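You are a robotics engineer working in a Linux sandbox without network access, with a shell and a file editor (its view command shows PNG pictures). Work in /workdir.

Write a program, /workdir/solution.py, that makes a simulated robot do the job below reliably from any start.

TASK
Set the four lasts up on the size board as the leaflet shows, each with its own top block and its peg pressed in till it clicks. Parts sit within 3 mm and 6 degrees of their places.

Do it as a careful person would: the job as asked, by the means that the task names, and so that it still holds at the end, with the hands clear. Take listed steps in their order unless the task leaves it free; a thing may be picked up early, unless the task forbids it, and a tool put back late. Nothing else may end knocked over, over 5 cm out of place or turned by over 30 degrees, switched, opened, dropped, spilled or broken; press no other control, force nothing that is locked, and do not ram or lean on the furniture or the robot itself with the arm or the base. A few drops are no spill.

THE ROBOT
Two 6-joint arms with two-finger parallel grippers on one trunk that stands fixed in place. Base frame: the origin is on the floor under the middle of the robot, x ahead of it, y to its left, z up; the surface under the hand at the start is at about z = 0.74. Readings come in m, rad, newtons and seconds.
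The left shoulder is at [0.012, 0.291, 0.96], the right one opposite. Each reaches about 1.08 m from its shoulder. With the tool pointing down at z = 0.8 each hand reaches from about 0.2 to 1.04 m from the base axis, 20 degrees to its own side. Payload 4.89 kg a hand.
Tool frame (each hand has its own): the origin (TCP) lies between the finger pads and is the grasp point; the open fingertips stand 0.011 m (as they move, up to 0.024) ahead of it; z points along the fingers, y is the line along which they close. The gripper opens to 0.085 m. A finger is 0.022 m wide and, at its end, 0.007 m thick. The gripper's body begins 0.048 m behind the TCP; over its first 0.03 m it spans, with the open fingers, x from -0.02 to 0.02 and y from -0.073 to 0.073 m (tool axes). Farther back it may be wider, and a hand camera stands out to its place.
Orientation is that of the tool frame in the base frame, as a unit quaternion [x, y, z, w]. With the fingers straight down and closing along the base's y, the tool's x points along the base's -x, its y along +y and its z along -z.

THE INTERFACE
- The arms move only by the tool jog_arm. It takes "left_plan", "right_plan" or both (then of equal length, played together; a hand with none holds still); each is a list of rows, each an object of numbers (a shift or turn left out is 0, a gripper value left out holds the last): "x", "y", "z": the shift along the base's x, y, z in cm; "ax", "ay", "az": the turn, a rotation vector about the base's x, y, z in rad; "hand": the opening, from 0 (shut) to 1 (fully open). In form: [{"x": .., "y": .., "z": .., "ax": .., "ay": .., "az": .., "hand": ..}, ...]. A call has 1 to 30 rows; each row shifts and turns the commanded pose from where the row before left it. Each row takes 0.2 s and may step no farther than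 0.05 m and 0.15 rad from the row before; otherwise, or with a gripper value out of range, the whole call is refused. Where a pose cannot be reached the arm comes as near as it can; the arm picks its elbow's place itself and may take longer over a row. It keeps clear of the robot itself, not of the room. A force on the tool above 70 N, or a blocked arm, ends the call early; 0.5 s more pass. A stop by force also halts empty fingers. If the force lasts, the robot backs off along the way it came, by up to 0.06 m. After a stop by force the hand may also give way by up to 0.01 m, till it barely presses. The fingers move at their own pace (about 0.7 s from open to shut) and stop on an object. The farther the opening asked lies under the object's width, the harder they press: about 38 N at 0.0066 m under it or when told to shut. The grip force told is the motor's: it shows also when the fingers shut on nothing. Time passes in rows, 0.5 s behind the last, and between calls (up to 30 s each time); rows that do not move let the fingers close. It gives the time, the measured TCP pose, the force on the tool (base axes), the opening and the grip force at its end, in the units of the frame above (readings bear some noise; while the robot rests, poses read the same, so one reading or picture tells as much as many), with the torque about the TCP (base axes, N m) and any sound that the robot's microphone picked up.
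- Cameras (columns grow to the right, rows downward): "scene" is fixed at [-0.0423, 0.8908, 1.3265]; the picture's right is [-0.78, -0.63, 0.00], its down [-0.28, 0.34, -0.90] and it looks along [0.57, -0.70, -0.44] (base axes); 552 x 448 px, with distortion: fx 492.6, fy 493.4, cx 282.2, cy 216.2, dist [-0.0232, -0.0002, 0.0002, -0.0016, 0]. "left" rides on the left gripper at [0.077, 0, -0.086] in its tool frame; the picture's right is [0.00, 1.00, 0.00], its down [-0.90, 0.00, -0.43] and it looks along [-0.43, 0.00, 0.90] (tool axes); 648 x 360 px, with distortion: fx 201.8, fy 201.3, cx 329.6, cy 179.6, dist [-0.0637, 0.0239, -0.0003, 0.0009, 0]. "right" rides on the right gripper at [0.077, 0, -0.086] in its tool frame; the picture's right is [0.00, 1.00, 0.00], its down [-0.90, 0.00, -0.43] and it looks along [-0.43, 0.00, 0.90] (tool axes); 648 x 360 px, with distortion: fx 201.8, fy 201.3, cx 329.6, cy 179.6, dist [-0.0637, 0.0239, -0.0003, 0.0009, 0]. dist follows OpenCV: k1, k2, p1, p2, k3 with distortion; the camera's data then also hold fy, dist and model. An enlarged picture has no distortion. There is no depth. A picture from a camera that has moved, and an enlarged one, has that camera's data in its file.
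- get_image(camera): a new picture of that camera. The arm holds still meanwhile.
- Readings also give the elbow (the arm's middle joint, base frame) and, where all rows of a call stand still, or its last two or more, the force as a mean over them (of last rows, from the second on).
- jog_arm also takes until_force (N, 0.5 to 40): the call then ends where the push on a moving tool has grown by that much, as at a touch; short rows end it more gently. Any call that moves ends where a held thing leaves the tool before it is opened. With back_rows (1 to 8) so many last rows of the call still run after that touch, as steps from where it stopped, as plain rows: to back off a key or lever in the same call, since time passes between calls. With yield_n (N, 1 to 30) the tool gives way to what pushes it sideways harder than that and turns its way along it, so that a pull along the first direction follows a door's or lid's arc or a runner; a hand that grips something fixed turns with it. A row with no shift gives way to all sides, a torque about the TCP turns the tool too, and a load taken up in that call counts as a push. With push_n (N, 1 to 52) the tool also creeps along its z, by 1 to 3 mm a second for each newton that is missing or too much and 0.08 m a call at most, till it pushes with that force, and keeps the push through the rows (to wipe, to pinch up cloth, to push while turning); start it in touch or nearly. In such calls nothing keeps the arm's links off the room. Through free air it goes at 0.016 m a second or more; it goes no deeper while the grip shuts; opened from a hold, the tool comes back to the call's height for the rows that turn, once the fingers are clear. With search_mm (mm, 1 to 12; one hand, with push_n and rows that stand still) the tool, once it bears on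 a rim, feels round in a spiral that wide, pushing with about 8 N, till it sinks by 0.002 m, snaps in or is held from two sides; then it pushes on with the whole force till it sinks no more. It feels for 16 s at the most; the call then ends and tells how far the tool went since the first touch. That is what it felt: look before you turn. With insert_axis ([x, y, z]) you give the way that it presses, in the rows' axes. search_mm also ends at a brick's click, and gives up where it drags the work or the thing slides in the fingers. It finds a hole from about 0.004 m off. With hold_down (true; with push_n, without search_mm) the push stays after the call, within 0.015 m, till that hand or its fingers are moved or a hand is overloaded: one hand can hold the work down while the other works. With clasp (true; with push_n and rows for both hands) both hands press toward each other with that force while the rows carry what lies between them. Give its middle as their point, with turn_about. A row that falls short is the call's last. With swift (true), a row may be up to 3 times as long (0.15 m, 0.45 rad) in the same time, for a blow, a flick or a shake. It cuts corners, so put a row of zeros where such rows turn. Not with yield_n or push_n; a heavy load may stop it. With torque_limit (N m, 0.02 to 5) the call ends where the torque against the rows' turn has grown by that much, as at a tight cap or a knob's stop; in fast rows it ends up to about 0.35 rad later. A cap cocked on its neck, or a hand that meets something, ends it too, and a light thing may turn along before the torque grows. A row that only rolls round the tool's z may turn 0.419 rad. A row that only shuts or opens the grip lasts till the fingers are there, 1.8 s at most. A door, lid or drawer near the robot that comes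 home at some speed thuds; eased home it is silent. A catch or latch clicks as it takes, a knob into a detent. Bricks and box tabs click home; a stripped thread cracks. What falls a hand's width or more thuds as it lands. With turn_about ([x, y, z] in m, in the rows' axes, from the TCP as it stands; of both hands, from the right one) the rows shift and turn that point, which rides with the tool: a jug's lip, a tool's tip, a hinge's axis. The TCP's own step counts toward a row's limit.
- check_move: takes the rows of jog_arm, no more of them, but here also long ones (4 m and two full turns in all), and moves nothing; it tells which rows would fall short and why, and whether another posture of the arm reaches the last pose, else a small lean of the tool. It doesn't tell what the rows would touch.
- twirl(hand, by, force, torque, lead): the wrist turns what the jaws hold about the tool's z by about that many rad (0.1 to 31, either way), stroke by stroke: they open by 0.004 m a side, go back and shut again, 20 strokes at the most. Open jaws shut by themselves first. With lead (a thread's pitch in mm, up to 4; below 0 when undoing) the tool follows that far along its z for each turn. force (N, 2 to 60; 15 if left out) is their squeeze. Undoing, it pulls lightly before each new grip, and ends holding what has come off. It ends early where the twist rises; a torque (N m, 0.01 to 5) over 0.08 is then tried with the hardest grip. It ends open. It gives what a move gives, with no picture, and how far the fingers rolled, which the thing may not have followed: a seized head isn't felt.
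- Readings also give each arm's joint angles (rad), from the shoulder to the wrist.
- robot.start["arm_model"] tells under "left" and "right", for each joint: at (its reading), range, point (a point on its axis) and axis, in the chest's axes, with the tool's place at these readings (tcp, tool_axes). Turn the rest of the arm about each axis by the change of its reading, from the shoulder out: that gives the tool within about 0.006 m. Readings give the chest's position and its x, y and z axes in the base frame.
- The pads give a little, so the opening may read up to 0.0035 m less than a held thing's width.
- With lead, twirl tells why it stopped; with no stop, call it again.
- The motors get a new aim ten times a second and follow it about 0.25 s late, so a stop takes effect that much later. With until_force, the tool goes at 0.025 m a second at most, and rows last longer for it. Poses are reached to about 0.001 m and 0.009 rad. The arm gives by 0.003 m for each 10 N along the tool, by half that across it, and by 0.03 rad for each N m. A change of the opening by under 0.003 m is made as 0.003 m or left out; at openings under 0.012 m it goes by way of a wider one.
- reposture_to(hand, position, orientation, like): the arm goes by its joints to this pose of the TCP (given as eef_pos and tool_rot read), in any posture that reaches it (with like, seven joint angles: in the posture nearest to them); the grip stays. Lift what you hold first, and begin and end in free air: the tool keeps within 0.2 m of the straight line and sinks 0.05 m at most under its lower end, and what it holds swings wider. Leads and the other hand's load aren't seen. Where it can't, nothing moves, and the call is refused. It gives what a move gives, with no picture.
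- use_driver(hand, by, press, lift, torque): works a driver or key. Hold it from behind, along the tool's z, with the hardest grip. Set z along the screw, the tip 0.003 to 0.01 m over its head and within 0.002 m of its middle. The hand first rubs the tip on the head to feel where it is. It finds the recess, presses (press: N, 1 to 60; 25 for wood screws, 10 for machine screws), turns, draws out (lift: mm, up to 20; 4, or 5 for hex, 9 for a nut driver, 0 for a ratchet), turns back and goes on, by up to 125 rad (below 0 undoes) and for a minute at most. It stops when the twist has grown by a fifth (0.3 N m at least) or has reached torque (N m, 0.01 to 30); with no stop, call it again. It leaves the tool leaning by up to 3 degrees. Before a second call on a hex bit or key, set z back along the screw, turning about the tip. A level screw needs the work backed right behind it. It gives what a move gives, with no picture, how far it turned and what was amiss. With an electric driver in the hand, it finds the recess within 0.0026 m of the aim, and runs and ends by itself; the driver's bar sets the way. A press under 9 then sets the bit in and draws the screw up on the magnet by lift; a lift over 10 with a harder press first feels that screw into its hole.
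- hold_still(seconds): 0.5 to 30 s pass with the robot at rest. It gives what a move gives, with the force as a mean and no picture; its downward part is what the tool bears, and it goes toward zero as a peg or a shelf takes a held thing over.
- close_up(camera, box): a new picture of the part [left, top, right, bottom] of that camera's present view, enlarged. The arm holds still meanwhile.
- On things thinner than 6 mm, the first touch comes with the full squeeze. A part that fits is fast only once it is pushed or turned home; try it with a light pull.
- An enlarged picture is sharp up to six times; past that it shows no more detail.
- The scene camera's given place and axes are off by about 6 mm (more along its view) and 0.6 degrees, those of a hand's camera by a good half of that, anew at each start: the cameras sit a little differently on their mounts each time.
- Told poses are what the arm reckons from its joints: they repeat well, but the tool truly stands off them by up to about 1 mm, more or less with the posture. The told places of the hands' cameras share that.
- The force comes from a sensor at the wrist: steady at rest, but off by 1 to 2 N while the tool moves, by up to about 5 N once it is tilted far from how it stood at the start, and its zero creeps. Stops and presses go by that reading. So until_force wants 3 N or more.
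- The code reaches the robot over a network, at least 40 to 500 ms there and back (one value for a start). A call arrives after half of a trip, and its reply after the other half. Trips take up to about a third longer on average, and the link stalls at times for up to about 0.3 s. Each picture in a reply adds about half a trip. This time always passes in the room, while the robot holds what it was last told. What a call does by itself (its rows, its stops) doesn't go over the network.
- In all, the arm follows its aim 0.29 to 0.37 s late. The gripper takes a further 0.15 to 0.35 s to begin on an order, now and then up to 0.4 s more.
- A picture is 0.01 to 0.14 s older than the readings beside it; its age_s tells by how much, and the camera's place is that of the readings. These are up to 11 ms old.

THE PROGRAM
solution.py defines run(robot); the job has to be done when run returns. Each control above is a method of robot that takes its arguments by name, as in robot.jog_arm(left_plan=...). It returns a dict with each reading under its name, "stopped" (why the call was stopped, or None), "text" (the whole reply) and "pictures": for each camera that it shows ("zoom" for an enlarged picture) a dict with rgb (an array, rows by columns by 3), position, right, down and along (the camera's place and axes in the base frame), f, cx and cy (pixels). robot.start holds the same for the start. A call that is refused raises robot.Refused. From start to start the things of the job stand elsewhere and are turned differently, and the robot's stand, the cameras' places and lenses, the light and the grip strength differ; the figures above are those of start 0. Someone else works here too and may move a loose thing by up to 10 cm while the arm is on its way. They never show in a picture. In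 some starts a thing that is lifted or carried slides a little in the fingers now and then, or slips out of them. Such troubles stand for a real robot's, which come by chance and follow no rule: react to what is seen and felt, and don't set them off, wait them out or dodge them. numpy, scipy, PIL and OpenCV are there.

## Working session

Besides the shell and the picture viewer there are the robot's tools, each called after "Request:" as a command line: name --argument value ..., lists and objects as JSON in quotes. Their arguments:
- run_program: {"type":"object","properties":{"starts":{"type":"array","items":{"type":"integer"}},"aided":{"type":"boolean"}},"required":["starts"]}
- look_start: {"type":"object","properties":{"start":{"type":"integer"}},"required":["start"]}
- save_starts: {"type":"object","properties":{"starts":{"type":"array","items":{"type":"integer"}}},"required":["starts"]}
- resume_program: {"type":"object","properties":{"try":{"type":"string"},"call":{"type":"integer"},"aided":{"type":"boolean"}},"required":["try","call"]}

Start 0 reads:
t: 0.0
left_eef_pos: [0.5529, 0.0928, 0.9914]
left_tool_rot: [-0.001, 1.0, 0.0, 0.0]
left_contact_force: [0.0, 0.0, 0.0]
left_wrist_torque: [0.0, 0.0, 0.0]
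left_opening: 0.0851
left_finger_force: 0.1
left_joint angles: [0.358, 0.26, 0.0, 1.669, 1.929, 1.571, 0.358]
left_elbow: [0.1599, 0.375, 1.3711]
right_eef_pos: [0.6851, -0.3546, 1.0706]
right_tool_rot: [-0.001, 1.0, -0.002, 0.001]
right_contact_force: [0.0, 0.0, 0.0]
right_wrist_torque: [0.0, 0.0, 0.0]
right_opening: 0.0851
right_finger_force: 0.1
right_joint angles: [-0.11, 0.298, 0.0, 1.408, 1.709, 1.573, -0.112]
right_elbow: [0.1851, -0.427, 1.3661]
chest position: [0.0, 0.0002, 0.9599]
chest axes: [[1.0, 0.0004, 0.0], [-0.0004, 1.0, 0.0], [0.0, 0.0, 1.0]]
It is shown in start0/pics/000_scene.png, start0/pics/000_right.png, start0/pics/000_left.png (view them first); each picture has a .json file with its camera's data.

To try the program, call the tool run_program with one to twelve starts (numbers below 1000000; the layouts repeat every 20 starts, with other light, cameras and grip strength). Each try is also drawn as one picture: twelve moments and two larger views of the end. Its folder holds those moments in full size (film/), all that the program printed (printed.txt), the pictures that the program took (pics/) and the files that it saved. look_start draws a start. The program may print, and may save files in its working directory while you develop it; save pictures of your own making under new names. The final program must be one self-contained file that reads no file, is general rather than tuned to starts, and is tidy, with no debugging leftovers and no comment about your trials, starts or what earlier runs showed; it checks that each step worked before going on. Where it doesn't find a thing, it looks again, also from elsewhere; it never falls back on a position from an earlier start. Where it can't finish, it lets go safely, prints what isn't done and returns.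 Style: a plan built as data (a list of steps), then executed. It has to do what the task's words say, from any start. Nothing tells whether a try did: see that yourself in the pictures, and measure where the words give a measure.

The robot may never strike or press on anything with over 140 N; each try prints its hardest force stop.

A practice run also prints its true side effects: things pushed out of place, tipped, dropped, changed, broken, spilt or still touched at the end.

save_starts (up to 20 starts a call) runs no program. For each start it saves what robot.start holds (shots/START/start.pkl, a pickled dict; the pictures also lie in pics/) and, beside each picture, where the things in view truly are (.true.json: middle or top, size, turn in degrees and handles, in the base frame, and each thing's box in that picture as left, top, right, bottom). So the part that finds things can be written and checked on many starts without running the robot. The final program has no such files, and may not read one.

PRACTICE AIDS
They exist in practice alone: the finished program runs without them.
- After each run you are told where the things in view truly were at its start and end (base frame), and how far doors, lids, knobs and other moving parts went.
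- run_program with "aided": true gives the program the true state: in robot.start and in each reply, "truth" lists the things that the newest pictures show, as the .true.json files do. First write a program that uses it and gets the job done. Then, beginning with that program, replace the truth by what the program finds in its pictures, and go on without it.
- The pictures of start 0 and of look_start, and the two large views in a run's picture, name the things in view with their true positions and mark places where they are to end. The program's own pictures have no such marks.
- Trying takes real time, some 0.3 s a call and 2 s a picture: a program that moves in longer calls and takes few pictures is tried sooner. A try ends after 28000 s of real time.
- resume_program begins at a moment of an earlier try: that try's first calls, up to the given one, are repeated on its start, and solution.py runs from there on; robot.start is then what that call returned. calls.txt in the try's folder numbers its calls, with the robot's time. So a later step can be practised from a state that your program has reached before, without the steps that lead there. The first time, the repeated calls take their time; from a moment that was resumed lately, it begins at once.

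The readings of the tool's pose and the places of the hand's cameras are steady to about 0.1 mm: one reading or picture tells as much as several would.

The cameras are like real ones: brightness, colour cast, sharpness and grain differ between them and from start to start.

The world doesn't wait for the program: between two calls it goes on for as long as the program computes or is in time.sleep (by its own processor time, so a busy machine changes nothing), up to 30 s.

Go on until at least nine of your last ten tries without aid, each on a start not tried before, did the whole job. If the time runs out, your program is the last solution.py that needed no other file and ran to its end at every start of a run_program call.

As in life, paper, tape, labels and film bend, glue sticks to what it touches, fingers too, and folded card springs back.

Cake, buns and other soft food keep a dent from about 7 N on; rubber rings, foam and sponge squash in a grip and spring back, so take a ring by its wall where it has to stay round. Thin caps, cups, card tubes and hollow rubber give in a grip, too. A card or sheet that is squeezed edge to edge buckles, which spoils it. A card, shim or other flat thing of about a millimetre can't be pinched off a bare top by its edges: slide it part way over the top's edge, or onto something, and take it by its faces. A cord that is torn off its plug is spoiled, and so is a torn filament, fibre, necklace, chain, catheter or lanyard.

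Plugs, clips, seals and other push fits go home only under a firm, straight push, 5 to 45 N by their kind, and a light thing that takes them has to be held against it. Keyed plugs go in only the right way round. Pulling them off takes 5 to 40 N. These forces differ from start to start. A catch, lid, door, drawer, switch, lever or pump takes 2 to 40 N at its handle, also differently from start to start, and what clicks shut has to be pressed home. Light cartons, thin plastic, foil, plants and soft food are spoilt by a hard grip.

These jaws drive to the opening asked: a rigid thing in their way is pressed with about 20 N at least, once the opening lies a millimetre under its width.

```bash
cd /workdir; ls -laR . | head -50; cat start0/pics/*.json; nproc; free -g; python3 -c "import cv2, scipy, numpy; print(cv2.__version__, scipy.__version__, numpy.__version__)"; pip list 2>/dev/null
```

```text
.:
total 16
drwxr-xr-x  4 agent agent 4096 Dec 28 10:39 .
drwxr-xr-x 22 root  root  4096 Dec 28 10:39 ..
drwxr-xr-x  2 agent agent 4096 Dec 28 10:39 pics
drwxr-xr-x  3 agent agent 4096 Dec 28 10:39 start0

./pics:
total 8
drwxr-xr-x 2 agent agent 4096 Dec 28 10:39 .
drwxr-xr-x 4 agent agent 4096 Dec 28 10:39 ..

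./start0:
total 12
drwxr-xr-x 3 agent agent 4096 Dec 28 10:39 .
drwxr-xr-x 4 agent agent 4096 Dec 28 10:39 ..
drwxr-xr-x 2 agent agent 4096 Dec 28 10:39 pics

./start0/pics:
total 996
drwxr-xr-x 2 agent agent   4096 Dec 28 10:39 .
drwxr-xr-x 3 agent agent   4096 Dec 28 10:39 ..
-rw-r--r-- 1 agent agent    271 Jan  1  1970 000_left.json
-rw-r--r-- 1 agent agent 354098 Jan  1  1970 000_left.png
-rw-r--r-- 1 agent agent    270 Jan  1  1970 000_right.json
-rw-r--r-- 1 agent agent 268799 Jan  1  1970 000_right.png
-rw-r--r-- 1 agent agent    279 Jan  1  1970 000_scene.json
-rw-r--r-- 1 agent agent 370128 Jan  1  1970 000_scene.png
{"position": [0.476, 0.0924, 1.078], "right": [0.0008, 1.0, 0.001], "down": [0.9033, -0.0011, 0.4291], "along": [0.4291, 0.0005, -0.9033], "f": 201.8, "cx": 329.6, "cy": 179.6, "fy": 201.3, "dist": [-0.0637, 0.0239, -0.0003, 0.0009, 0], "model": "radial", "age_s": 0.015}{"position": [0.6081, -0.3541, 1.156], "right": [0.0005, 1.0, -0.0018], "down": [0.9028, 0.0003, 0.43], "along": [0.43, -0.002, -0.9028], "f": 201.8, "cx": 329.6, "cy": 179.6, "fy": 201.3, "dist": [-0.0637, 0.0239, -0.0003, 0.0009, 0], "model": "radial", "age_s": 0.035}{"position": [-0.0423, 0.8908, 1.3265], "right": [-0.7767, -0.6299, 0.0], "down": [-0.2778, 0.3425, -0.8975], "along": [0.5653, -0.6971, -0.441], "f": 492.6, "cx": 282.2, "cy": 216.2, "fy": 493.4, "dist": [-0.0232, -0.0002, 0.0002, -0.0016, 0], "model": "radial", "age_s": 0.107}2
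               total        used        free      shared  buff/cache   available
Mem:               3           0           3           0           0           3
Swap:              0           0           0
4.12.0 1.16.1 2.3.5
```

View /workdir/start0/pics/000_scene.png

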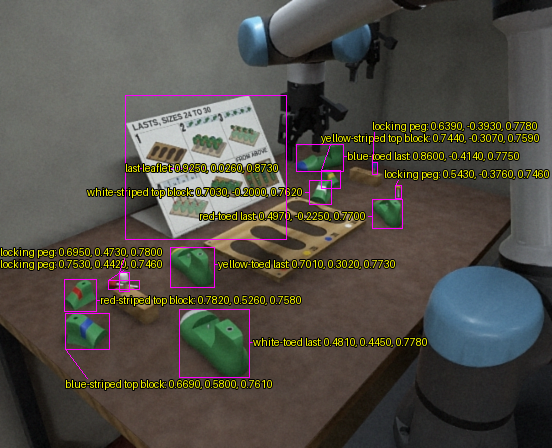

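View /workdir/start0/pics/000_left.png

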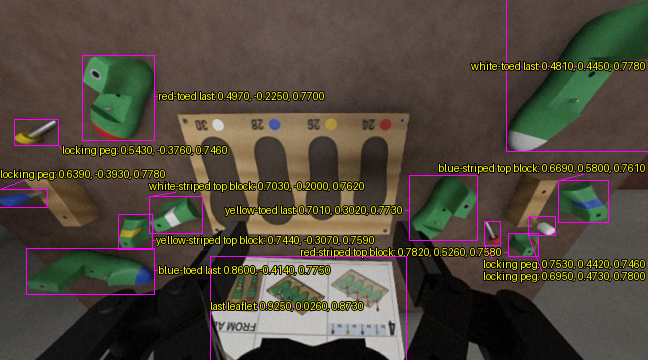

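View /workdir/start0/pics/000_right.png

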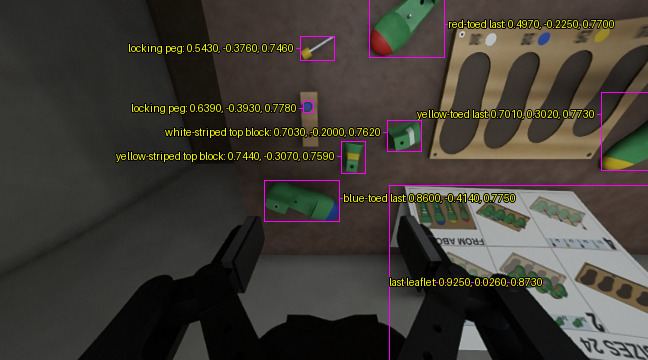

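Request:
save_starts --starts '[0,1,2,3,4,5,6,7,8,9,10,11,12,13,14,15,16,17,18,19]'

```text
shots/0: start.pkl, pics/000_scene.true.json, pics/000_right.true.json, pics/000_left.true.json
shots/1: start.pkl, pics/000_scene.true.json, pics/000_right.true.json, pics/000_left.true.json
shots/2: start.pkl, pics/000_scene.true.json, pics/000_right.true.json, pics/000_left.true.json
shots/3: start.pkl, pics/000_scene.true.json, pics/000_right.true.json, pics/000_left.true.json
shots/4: start.pkl, pics/000_scene.true.json, pics/000_right.true.json, pics/000_left.true.json
shots/5: start.pkl, pics/000_scene.true.json, pics/000_right.true.json, pics/000_left.true.json
shots/6: start.pkl, pics/000_scene.true.json, pics/000_right.true.json, pics/000_left.true.json
shots/7: start.pkl, pics/000_scene.true.json, pics/000_right.true.json, pics/000_left.true.json
shots/8: start.pkl, pics/000_scene.true.json, pics/000_right.true.json, pics/000_left.true.json
shots/9: start.pkl, pics/000_scene.true.json, pics/000_right.true.json, pics/000_left.true.json
shots/10: start.pkl, pics/000_scene.true.json, pics/000_right.true.json, pics/000_left.true.json
shots/11: start.pkl, pics/000_scene.true.json, pics/000_right.true.json, pics/000_left.true.json
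shots/12: start.pkl, pics/000_scene.true.json, pics/000_right.true.json, pics/000_left.true.json
shots/13: start.pkl, pics/000_scene.true.json, pics/000_right.true.json, pics/000_left.true.json
shots/14: start.pkl, pics/000_scene.true.json, pics/000_right.true.json, pics/000_left.true.json
shots/15: start.pkl, pics/000_scene.true.json, pics/000_right.true.json, pics/000_left.true.json
shots/16: start.pkl, pics/000_scene.true.json, pics/000_right.true.json, pics/000_left.true.json
shots/17: start.pkl, pics/000_scene.true.json, pics/000_right.true.json, pics/000_left.true.json
shots/18: start.pkl, pics/000_scene.true.json, pics/000_right.true.json, pics/000_left.true.json
shots/19: start.pkl, pics/000_scene.true.json, pics/000_right.true.json, pics/000_left.true.json
```

```bash
cd /workdir; cat > solution.py <<'E'
import numpy as np
def run(robot):
    print({k:(v if k!='pictures' else list(v)) for k,v in robot.start.items()})
    print([m for m in dir(robot)])
    r=robot.close_up(camera='scene', box=[115,85,300,245])
    print({k:(v if k!='pictures' else {a:{c:(d if c!='rgb' else d.shape) for c,d in b.items()} for a,b in v.items()}) for k,v in r.items()})
    r=robot.close_up(camera='scene', box=[120,100,210,180])
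    r=robot.close_up(camera='scene', box=[190,95,280,175])
    r=robot.close_up(camera='scene', box=[140,150,230,230])
    r=robot.close_up(camera='scene', box=[210,140,300,220])
    r=robot.close_up(camera='scene', box=[160,290,270,390])
    r=robot.close_up(camera='scene', box=[55,255,165,355])
    r=robot.close_up(camera='left', box=[200,250,420,360])
    r=robot.close_up(camera='left', box=[70,45,170,145])
    r=robot.close_up(camera='right', box=[380,180,648,360])
E
```

```text
(no output)
```

Request:
run_program --starts '[0]' --aided true

```text
start 0: the program ran to its end; ended at 6 s after 10 calls; force stops 0; side effects: none; picture: runs/002_start0/film.png
truly, at the start (base frame, m): red-toed last middle [0.497, -0.225, 0.77], turned -43.0 degrees; red-striped top block middle [0.782, 0.526, 0.758], turned 90.0 degrees; yellow-toed last middle [0.701, 0.302, 0.773], turned -17.0 degrees; yellow-striped top block middle [0.744, -0.307, 0.759], turned 172.0 degrees; blue-toed last middle [0.86, -0.414, 0.775], turned 65.0 degrees; blue-striped top block middle [0.669, 0.58, 0.761], turned -154.0 degrees; white-toed last middle [0.481, 0.445, 0.778], turned -14.0 degrees; white-striped top block middle [0.703, -0.2, 0.762], turned 105.0 degrees; locking peg middle [0.753, 0.442, 0.746], turned -85.0 degrees; locking peg middle [0.543, -0.376, 0.746], turned 119.0 degrees; locking peg middle [0.639, -0.393, 0.778], turned -90.0 degrees; locking peg middle [0.695, 0.473, 0.78], turned -90.0 degrees; last leaflet middle [0.925, 0.026, 0.873], turned -92.0 degrees
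truly, at the end (base frame, m): red-toed last middle [0.497, -0.225, 0.77], turned -43.0 degrees; red-striped top block middle [0.782, 0.526, 0.758], turned 90.0 degrees; yellow-toed last middle [0.701, 0.302, 0.773], turned -17.0 degrees; yellow-striped top block middle [0.744, -0.307, 0.759], turned 172.0 degrees; blue-toed last middle [0.86, -0.414, 0.775], turned 65.0 degrees; blue-striped top block middle [0.669, 0.58, 0.761], turned -154.0 degrees; white-toed last middle [0.481, 0.445, 0.778], turned -14.0 degrees; white-striped top block middle [0.703, -0.2, 0.762], turned 105.0 degrees; locking peg middle [0.753, 0.442, 0.746], turned -85.0 degrees; locking peg middle [0.543, -0.376, 0.746], turned 119.0 degrees; locking peg middle [0.639, -0.393, 0.778], turned -90.0 degrees; locking peg middle [0.695, 0.473, 0.78], turned -90.0 degrees; last leaflet middle [0.925, 0.026, 0.873], turned -92.0 degrees
e__', '__reduce_ex__', '__repr__', '__setattr__', '__sizeof__', '__static_attributes__', '__str__', '__subclasshook__', '__weakref__', '_answer', '_n', 'start']
{'stopped': None, 'text': '2.80 times; it has an f, cx and cy of its own', '2.80 times; it has an f, cx and cy of its own': '', 'truth': [{'name': 'red-toed last', 'centre': [0.497, -0.225, 0.77], 'size': [0.15, 0.059, 0.06], 'yaw': -43.0, 'tilt': 0, 'foot_top_z': [0.74, 0.8]}, {'name': 'red-striped top block', 'centre': [0.782, 0.526, 0.758], 'size': [0.048, 0.042, 0.035], 'yaw': 90.0, 'tilt': 0, 'foot_top_z': [0.74, 0.775]}, {'name': 'yellow-toed last', 'centre': [0.701, 0.302, 0.773], 'size': [0.163, 0.064, 0.065], 'yaw': -17.0, 'tilt': 0, 'foot_top_z': [0.74, 0.805]}, {'name': 'yellow-striped top block', 'centre': [0.744, -0.307, 0.759], 'size': [0.052, 0.045, 0.038], 'yaw': 172.0, 'tilt': 0, 'foot_top_z':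 [0.74, 0.778]}, {'name': 'blue-toed last', 'centre': [0.86, -0.414, 0.775], 'size': [0.176, 0.069, 0.07], 'yaw': 65.0, 'tilt': 0, 'foot_top_z': [0.74, 0.81]}, {'name': 'blue-striped top block', 'centre': [0.669, 0.58, 0.761], 'size': [0.057, 0.049, 0.041], 'yaw': -154.0, 'tilt': 0, 'foot_top_z': [0.74, 0.781]}, {'name': 'white-toed last', 'centre': [0.481, 0.445, 0.778], 'size': [0.189, 0.074, 0.076], 'yaw': -14.0, 'tilt': 0, 'foot_top_z': [0.74, 0.816]}, {'name': 'white-striped top block', 'centre': [0.703, -0.2, 0.762], 'size': [0.061, 0.053, 0.044], 'yaw': 105.0, 'tilt': 0, 'foot_top_z': [0.74, 0.784]}, {'name': 'locking peg', 'centre': [0.753, 0.442, 0.746], 'size': [0.016, 0.016, 0.06], 'yaw': -85.0, 'tilt': 83, 'foot_top_z': [0.733, 0.759]}, {'name': 'locking peg', 'centre': [0.543, -0.376, 0.746], 'size': [0.016, 0.016, 0.063], 'yaw': 119.0, 'tilt': 84, 'foot_top_z': [0.735, 0.758]}, {'name': 'locking peg', 'centre': [0.639, -0.393, 0.778], 'size': [0.016, 0.016, 0.066], 'yaw': -90.0, 'tilt': 0, 'foot_top_z': [0.745, 0.811]}, {'name': 'locking peg', 'centre': [0.695, 0.473, 0.78], 'size': [0.016, 0.016, 0.069], 'yaw': -90.0, 'tilt': 0, 'foot_top_z': [0.745, 0.814]}, {'name': 'last leaflet', 'centre': [0.925, 0.026, 0.873], 'size': [0.42, 0.193, 0.265], 'yaw': -92.0, 'tilt': 0, 'foot_top_z': [0.74, 1.005]}], 'pictures': {'zoom': {'position': array([-0.0423,  0.8908,  1.3265]), 'right': array([-0.7767, -0.6299,  0.    ]), 'down': array([-0.2778,  0.3425, -0.8975]), 'along': array([ 0.5653, -0.6971, -0.441 ]), 'f': 1380.7, 'cx': 485.8, 'cy': 368.5, 'age_s': 0.108, 'rgb': (449, 552, 3)}}}
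```

```bash
cd /workdir; ls -R runs | head -80; cat runs/002_start0/printed.txt | head -c 9000; cat runs/002_start0/calls.txt; cat shots/0/pics/000_scene.true.json
```

```text
runs:
002_start0

runs/002_start0:
calls.txt
film
film.png
pics
printed.txt
solution.py

runs/002_start0/film:
00_0s.png
01_0s.png
02_0s.png
03_5s.png
04_5s.png
05_5s.png
06_5s.png
07_5s.png
08_5s.png
09_6s.png
10_6s.png
11_6s.png

runs/002_start0/pics:
000_left.json
000_left.png
000_right.json
000_right.png
000_scene.json
000_scene.png
001_zoom.json
001_zoom.png
002_zoom.json
002_zoom.png
003_zoom.json
003_zoom.png
004_zoom.json
004_zoom.png
005_zoom.json
005_zoom.png
006_zoom.json
006_zoom.png
007_zoom.json
007_zoom.png
008_zoom.json
008_zoom.png
009_zoom.json
009_zoom.png
010_zoom.json
010_zoom.png
{'stopped': None, 'text': 't: 0.0\nleft_eef_pos: [0.5529, 0.0928, 0.9914]\nleft_tool_rot: [-0.001, 1.0, 0.0, 0.0]\nleft_contact_force: [0.0, 0.0, 0.0]\nleft_wrist_torque: [0.0, 0.0, 0.0]\nleft_opening: 0.0851\nleft_finger_force: 0.1\nleft_joint angles: [0.358, 0.26, 0.0, 1.669, 1.929, 1.571, 0.358]\nleft_elbow: [0.1599, 0.375, 1.3711]\nright_eef_pos: [0.6851, -0.3546, 1.0706]\nright_tool_rot: [-0.001, 1.0, -0.002, 0.001]\nright_contact_force: [0.0, 0.0, 0.0]\nright_wrist_torque: [0.0, 0.0, 0.0]\nright_opening: 0.0851\nright_finger_force: 0.1\nright_joint angles: [-0.11, 0.298, 0.0, 1.408, 1.709, 1.573, -0.112]\nright_elbow: [0.1851, -0.427, 1.3661]\nchest position: [0.0, 0.0002, 0.9599]\nchest axes: [[1.0, 0.0004, 0.0], [-0.0004, 1.0, 0.0], [0.0, 0.0, 1.0]]', 't': 0.0, 'left_eef_pos': [0.5529, 0.0928, 0.9914], 'left_tool_rot': [-0.001, 1.0, 0.0, 0.0], 'left_contact_force': [0.0, 0.0, 0.0], 'left_wrist_torque': [0.0, 0.0, 0.0], 'left_opening': 0.0851, 'left_finger_force': 0.1, 'left_joint angles': [0.358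, 0.26, 0.0, 1.669, 1.929, 1.571, 0.358], 'left_elbow': [0.1599, 0.375, 1.3711], 'right_eef_pos': [0.6851, -0.3546, 1.0706], 'right_tool_rot': [-0.001, 1.0, -0.002, 0.001], 'right_contact_force': [0.0, 0.0, 0.0], 'right_wrist_torque': [0.0, 0.0, 0.0], 'right_opening': 0.0851, 'right_finger_force': 0.1, 'right_joint angles': [-0.11, 0.298, 0.0, 1.408, 1.709, 1.573, -0.112], 'right_elbow': [0.1851, -0.427, 1.3661], 'chest position': [0.0, 0.0002, 0.9599], 'chest axes': [[1.0, 0.0004, 0.0], [-0.0004, 1.0, 0.0], [0.0, 0.0, 1.0]], 'truth': [{'name': 'red-toed last', 'centre': [0.497, -0.225, 0.77], 'size': [0.15, 0.059, 0.06], 'yaw': -43.0, 'tilt': 0, 'foot_top_z': [0.74, 0.8]}, {'name': 'red-striped top block', 'centre': [0.782, 0.526, 0.758], 'size': [0.048, 0.042, 0.035], 'yaw': 90.0, 'tilt': 0, 'foot_top_z': [0.74, 0.775]}, {'name': 'yellow-toed last', 'centre': [0.701, 0.302, 0.773], 'size': [0.163, 0.064, 0.065], 'yaw': -17.0, 'tilt': 0, 'foot_top_z': [0.74, 0.805]}, {'name': 'yellow-striped top block', 'centre': [0.744, -0.307, 0.759], 'size': [0.052, 0.045, 0.038], 'yaw': 172.0, 'tilt': 0, 'foot_top_z': [0.74, 0.778]}, {'name': 'blue-toed last', 'centre': [0.86, -0.414, 0.775], 'size': [0.176, 0.069, 0.07], 'yaw': 65.0, 'tilt': 0, 'foot_top_z': [0.74, 0.81]}, {'name': 'blue-striped top block', 'centre': [0.669, 0.58, 0.761], 'size': [0.057, 0.049, 0.041], 'yaw': -154.0, 'tilt': 0, 'foot_top_z': [0.74, 0.781]}, {'name': 'white-toed last', 'centre': [0.481, 0.445, 0.778], 'size': [0.189, 0.074, 0.076], 'yaw': -14.0, 'tilt': 0, 'foot_top_z': [0.74, 0.816]}, {'name': 'white-striped top block', 'centre': [0.703, -0.2, 0.762], 'size': [0.061, 0.053, 0.044], 'yaw': 105.0, 'tilt': 0, 'foot_top_z': [0.74, 0.784]}, {'name': 'locking peg', 'centre': [0.753, 0.442, 0.746], 'size':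 [0.016, 0.016, 0.06], 'yaw': -85.0, 'tilt': 83, 'foot_top_z': [0.733, 0.759]}, {'name': 'locking peg', 'centre': [0.543, -0.376, 0.746], 'size': [0.016, 0.016, 0.063], 'yaw': 119.0, 'tilt': 84, 'foot_top_z': [0.735, 0.758]}, {'name': 'locking peg', 'centre': [0.639, -0.393, 0.778], 'size': [0.016, 0.016, 0.066], 'yaw': -90.0, 'tilt': 0, 'foot_top_z': [0.745, 0.811]}, {'name': 'locking peg', 'centre': [0.695, 0.473, 0.78], 'size': [0.016, 0.016, 0.069], 'yaw': -90.0, 'tilt': 0, 'foot_top_z': [0.745, 0.814]}, {'name': 'last leaflet', 'centre': [0.925, 0.026, 0.873], 'size': [0.42, 0.193, 0.265], 'yaw': -92.0, 'tilt': 0, 'foot_top_z': [0.74, 1.005]}], 'pictures': ['scene', 'right', 'left'], 'arm_model': {'left': {'at': [0.35814, 0.25988, 0.0, 1.66871, 1.92841, 1.5708, 0.35849], 'range': [[-2.96706, 2.96706], [-1.65806, 1.95477], [0.0, 0.0], [0.03491, 2.86234], [-1.15192, 4.76475], [-2.96706, 2.96706], [-3.05433, 3.05433]], 'point': [[0.06, 0.42, 0.0], [0.0116, 0.2908, 0.0], [0.0116, 0.2908, 0.0], [0.1599, 0.3752, 0.4107], [0.5037, 0.2465, 0.2734], [0.4592, 0.1275, 0.2734], [0.5529, 0.0925, 0.1734]], 'axis': [[0.0, 0.0, -1.0], [0.3505, 0.9366, 0.0], [0.0, 0.0, 0.0], [0.3505, 0.9366, 0.0], [-0.3505, -0.9366, 0.0], [0.9366, -0.3505, -0.0002], [0.0002, 0.0, 1.0]], 'slides': [False, False, False, False, False, False, False], 'tcp': [0.5528, 0.0925, 0.0314], 'tool_axes': [[-1.0, -0.0005, 0.0002], [-0.0005, 1.0, 0.0], [-0.0002, 0.0, -1.0]]}, 'right': {'at': [-0.1103, 0.29915, 0.0, 1.40848, 1.70885, 1.57341, -0.111], 'range': [[-2.96706, 2.96706], [-1.65806, 1.95477], [0.0, 0.0], [0.03491, 2.86234], [-1.15192, 4.76475], [-2.96706, 2.96706], [-3.05433, 3.05433]], 'point': [[0.06, -0.42, 0.0], [0.0752, -0.2828, 0.0], [0.0752, -0.2828, 0.0], [0.1853, -0.4268, 0.4061], [0.5712, -0.4696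, 0.3526], [0.5852, -0.3433, 0.3526], [0.6847, -0.3546, 0.2528]], 'axis': [[0.0, 0.0, 1.0], [0.1101, 0.9939, 0.0], [0.0, 0.0, 0.0], [0.1101, 0.9939, 0.0], [-0.1101, -0.9939, 0.0], [-0.9939, 0.1101, -0.0012], [0.0009, -0.0026, -1.0]], 'slides': [False, False, False, False, False, False, False], 'tcp': [0.6848, -0.355, 0.1107], 'tool_axes': [[-1.0, -0.0008, -0.0009], [-0.0008, 1.0, -0.0026], [0.0009, -0.0026, -1.0]]}}}
['Refused', '__class__', '__delattr__', '__dict__', '__dir__', '__doc__', '__eq__', '__firstlineno__', '__format__', '__ge__', '__getattr__', '__getattribute__', '__getstate__', '__gt__', '__hash__', '__init__', '__init_subclass__', '__le__', '__lt__', '__module__', '__ne__', '__new__', '__reduce__', '__reduce_ex__', '__repr__', '__setattr__', '__sizeof__', '__static_attributes__', '__str__', '__subclasshook__', '__weakref__', '_answer', '_n', 'start']
{'stopped': None, 'text': '2.80 times; it has an f, cx and cy of its own', '2.80 times; it has an f, cx and cy of its own': '', 'truth': [{'name': 'red-toed last', 'centre': [0.497, -0.225, 0.77], 'size': [0.15, 0.059, 0.06], 'yaw': -43.0, 'tilt': 0, 'foot_top_z': [0.74, 0.8]}, {'name': 'red-striped top block', 'centre': [0.782, 0.526, 0.758], 'size': [0.048, 0.042, 0.035], 'yaw': 90.0, 'tilt': 0, 'foot_top_z': [0.74, 0.775]}, {'name': 'yellow-toed last', 'centre': [0.701, 0.302, 0.773], 'size': [0.163, 0.064, 0.065], 'yaw': -17.0, 'tilt': 0, 'foot_top_z': [0.74, 0.805]}, {'name': 'yellow-striped top block', 'centre': [0.744, -0.307, 0.759], 'size': [0.052, 0.045, 0.038], 'yaw': 172.0, 'tilt': 0, 'foot_top_z': [0.74, 0.778]}, {'name': 'blue-toed last', 'centre': [0.86, -0.414, 0.775], 'size': [0.176, 0.069, 0.07], 'yaw': 65.0, 'tilt': 0, 'foot_top_z': [0.74, 0.81]}, {'name': 'blue-striped top block', 'centre':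 [0.669, 0.58, 0.761], 'size': [0.057, 0.049, 0.041], 'yaw': -154.0, 'tilt': 0, 'foot_top_z': [0.74, 0.781]}, {'name': 'white-toed last', 'centre': [0.481, 0.445, 0.778], 'size': [0.189, 0.074, 0.076], 'yaw': -14.0, 'tilt': 0, 'foot_top_z': [0.74, 0.816]}, {'name': 'white-striped top block', 'centre': [0.703, -0.2, 0.762], 'size': [0.061, 0.053, 0.044], 'yaw': 105.0, 'tilt': 0, 'foot_top_z': [0.74, 0.784]}, {'name': 'locking peg', 'centre': [0.753, 0.442, 0.746], 'size': [0.016, 0.016, 0.06], 'yaw': -85.0, 'tilt': 83, 'foot_top_z': [0.733, 0.759]}, {'name': 'locking peg', 'centre': [0.543, -0.376, 0.746], 'size': [0.016, 0.016, 0.063], 'yaw': 119.0, 'tilt': 84, 'foot_top_z': [0.735, 0.758]}, {'name': 'locking peg', 'centre': [0.639, -0.393, 0.778], 'size': [0.016, 0.016, 0.066], 'yaw': -90.0, 'tilt': 0, 'foot_top_z': [0.745, 0.811]}, {'name': 'locking peg', 'centre': [0.695, 0.473, 0.78], 'size': [0.016, 0.016, 0.069], 'yaw': -90.0, 'tilt': 0, 'foot_top_z': [0.745, 0.814]}, {'name': 'last leaflet', 'centre': [0.925, 0.026, 0.873], 'size': [0.42, 0.193, 0.265], 'yaw': -92.0, 'tilt': 0, 'foot_top_z': [0.74, 1.005]}], 'pictures': {'zoom': {'position': array([-0.0423,  0.8908,  1.3265]), 'right': array([-0.7767, -0.6299,  0.    ]), 'down': array([-0.2778,  0.3425, -0.8975]), 'along': array([ 0.5653, -0.6971, -0.441 ]), 'f': 1380.7, 'cx': 485.8, 'cy': 368.5, 'age_s': 0.108, 'rgb': (449, 552, 3)}}}
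1 0.2 s close_up
2 0.8 s close_up
3 1.3 s close_up
4 1.9 s close_up
5 2.5 s close_up
6 3.1 s close_up
7 3.6 s close_up
8 4.2 s close_up
9 4.9 s close_up
10 5.5 s close_up
{"time_s": 0.0, "things": [{"name": "red-toed last", "centre": [0.497, -0.225, 0.77], "size": [0.15, 0.059, 0.06], "yaw": -43.0, "tilt": 0, "foot_top_z": [0.74, 0.8], "box": [372, 199, 402, 228]}, {"name": "red-striped top block", "centre": [0.782, 0.526, 0.758], "size": [0.048, 0.042, 0.035], "yaw": 90.0, "tilt": 0, "foot_top_z": [0.74, 0.775], "box": [64, 279, 96, 311]}, {"name": "yellow-toed last", "centre": [0.701, 0.302, 0.773], "size": [0.163, 0.064, 0.065], "yaw": -17.0, "tilt": 0, "foot_top_z": [0.74, 0.805], "box": [170, 247, 214, 287]}, {"name": "yellow-striped top block", "centre": [0.744, -0.307, 0.759], "size": [0.052, 0.045, 0.038], "yaw": 172.0, "tilt": 0, "foot_top_z": [0.74, 0.778], "box": [321, 170, 340, 188]}, {"name": "blue-toed last", "centre": [0.86, -0.414, 0.775], "size": [0.176, 0.069, 0.07], "yaw": 65.0, "tilt": 0, "foot_top_z": [0.74, 0.81], "box": [296, 144, 343, 171]}, {"name": "blue-striped top block", "centre": [0.669, 0.58, 0.761], "size": [0.057, 0.049, 0.041], "yaw": -154.0, "tilt": 0, "foot_top_z": [0.74, 0.781], "box": [65, 313, 109, 349]}, {"name": "white-toed last", "centre": [0.481, 0.445, 0.778], "size": [0.189, 0.074, 0.076], "yaw": -14.0, "tilt": 0, "foot_top_z": [0.74, 0.816], "box": [179, 309, 249, 377]}, {"name": "white-striped top block", "centre": [0.703, -0.2, 0.762], "size": [0.061, 0.053, 0.044], "yaw": 105.0, "tilt": 0, "foot_top_z": [0.74, 0.784], "box": [309, 180, 331, 204]}, {"name": "locking peg", "centre": [0.753, 0.442, 0.746], "size": [0.016, 0.016, 0.06], "yaw": -85.0, "tilt": 83, "foot_top_z": [0.733, 0.759], "box": [108, 280, 139, 289]}, {"name":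 "locking peg", "centre": [0.543, -0.376, 0.746], "size": [0.016, 0.016, 0.063], "yaw": 119.0, "tilt": 84, "foot_top_z": [0.735, 0.758], "box": [395, 185, 401, 198]}, {"name": "locking peg", "centre": [0.639, -0.393, 0.778], "size": [0.016, 0.016, 0.066], "yaw": -90.0, "tilt": 0, "foot_top_z": [0.745, 0.811], "box": [372, 162, 377, 174]}, {"name": "locking peg", "centre": [0.695, 0.473, 0.78], "size": [0.016, 0.016, 0.069], "yaw": -90.0, "tilt": 0, "foot_top_z": [0.745, 0.814], "box": [119, 272, 129, 291]}, {"name": "last leaflet", "centre": [0.925, 0.026, 0.873], "size": [0.42, 0.193, 0.265], "yaw": -92.0, "tilt": 0, "foot_top_z": [0.74, 1.005], "box": [125, 95, 286, 239]}]}
```

View /workdir/runs/002_start0/film.png

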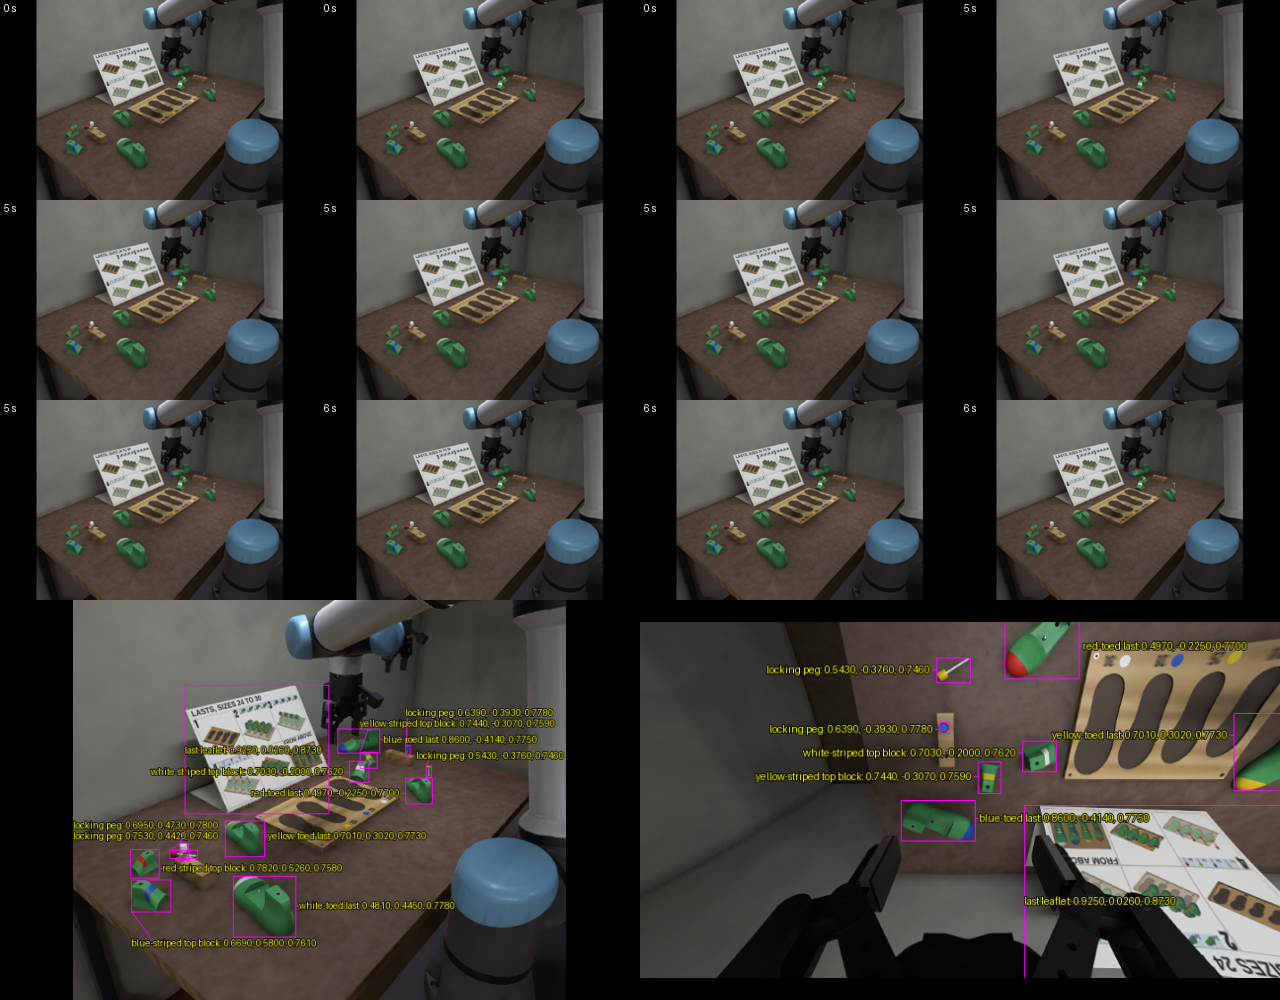

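```bash
cd /workdir; mkdir -p dev; cat > dev/mont.py <<'E'
import sys
from PIL import Image
def mont(files,out,cols=2,scale=1.0):
    ims=[Image.open(f).convert('RGB') if isinstance(f,str) else Image.fromarray(f) for f in files]
    ims=[i.resize((int(i.width*scale),int(i.height*scale)),Image.LANCZOS) if scale!=1 else i for i in ims]
    w=max(i.width for i in ims);h=max(i.height for i in ims)
    rows=(len(ims)+cols-1)//cols
    M=Image.new('RGB',(w*cols,h*rows))
    for k,i in enumerate(ims): M.paste(i,((k%cols)*w,(k//cols)*h))
    M.save(out)
if __name__=='__main__':
    mont(sys.argv[4:],sys.argv[1],int(sys.argv[2]),float(sys.argv[3]))
E
P=runs/002_start0/pics; python3 dev/mont.py pics/a.png 3 1 $P/00[1-5]_zoom.png $P/010_zoom.png;  python3 dev/mont.py pics/b.png 2 1 $P/00[6-9]_zoom.png
```

```text
(no output)
```

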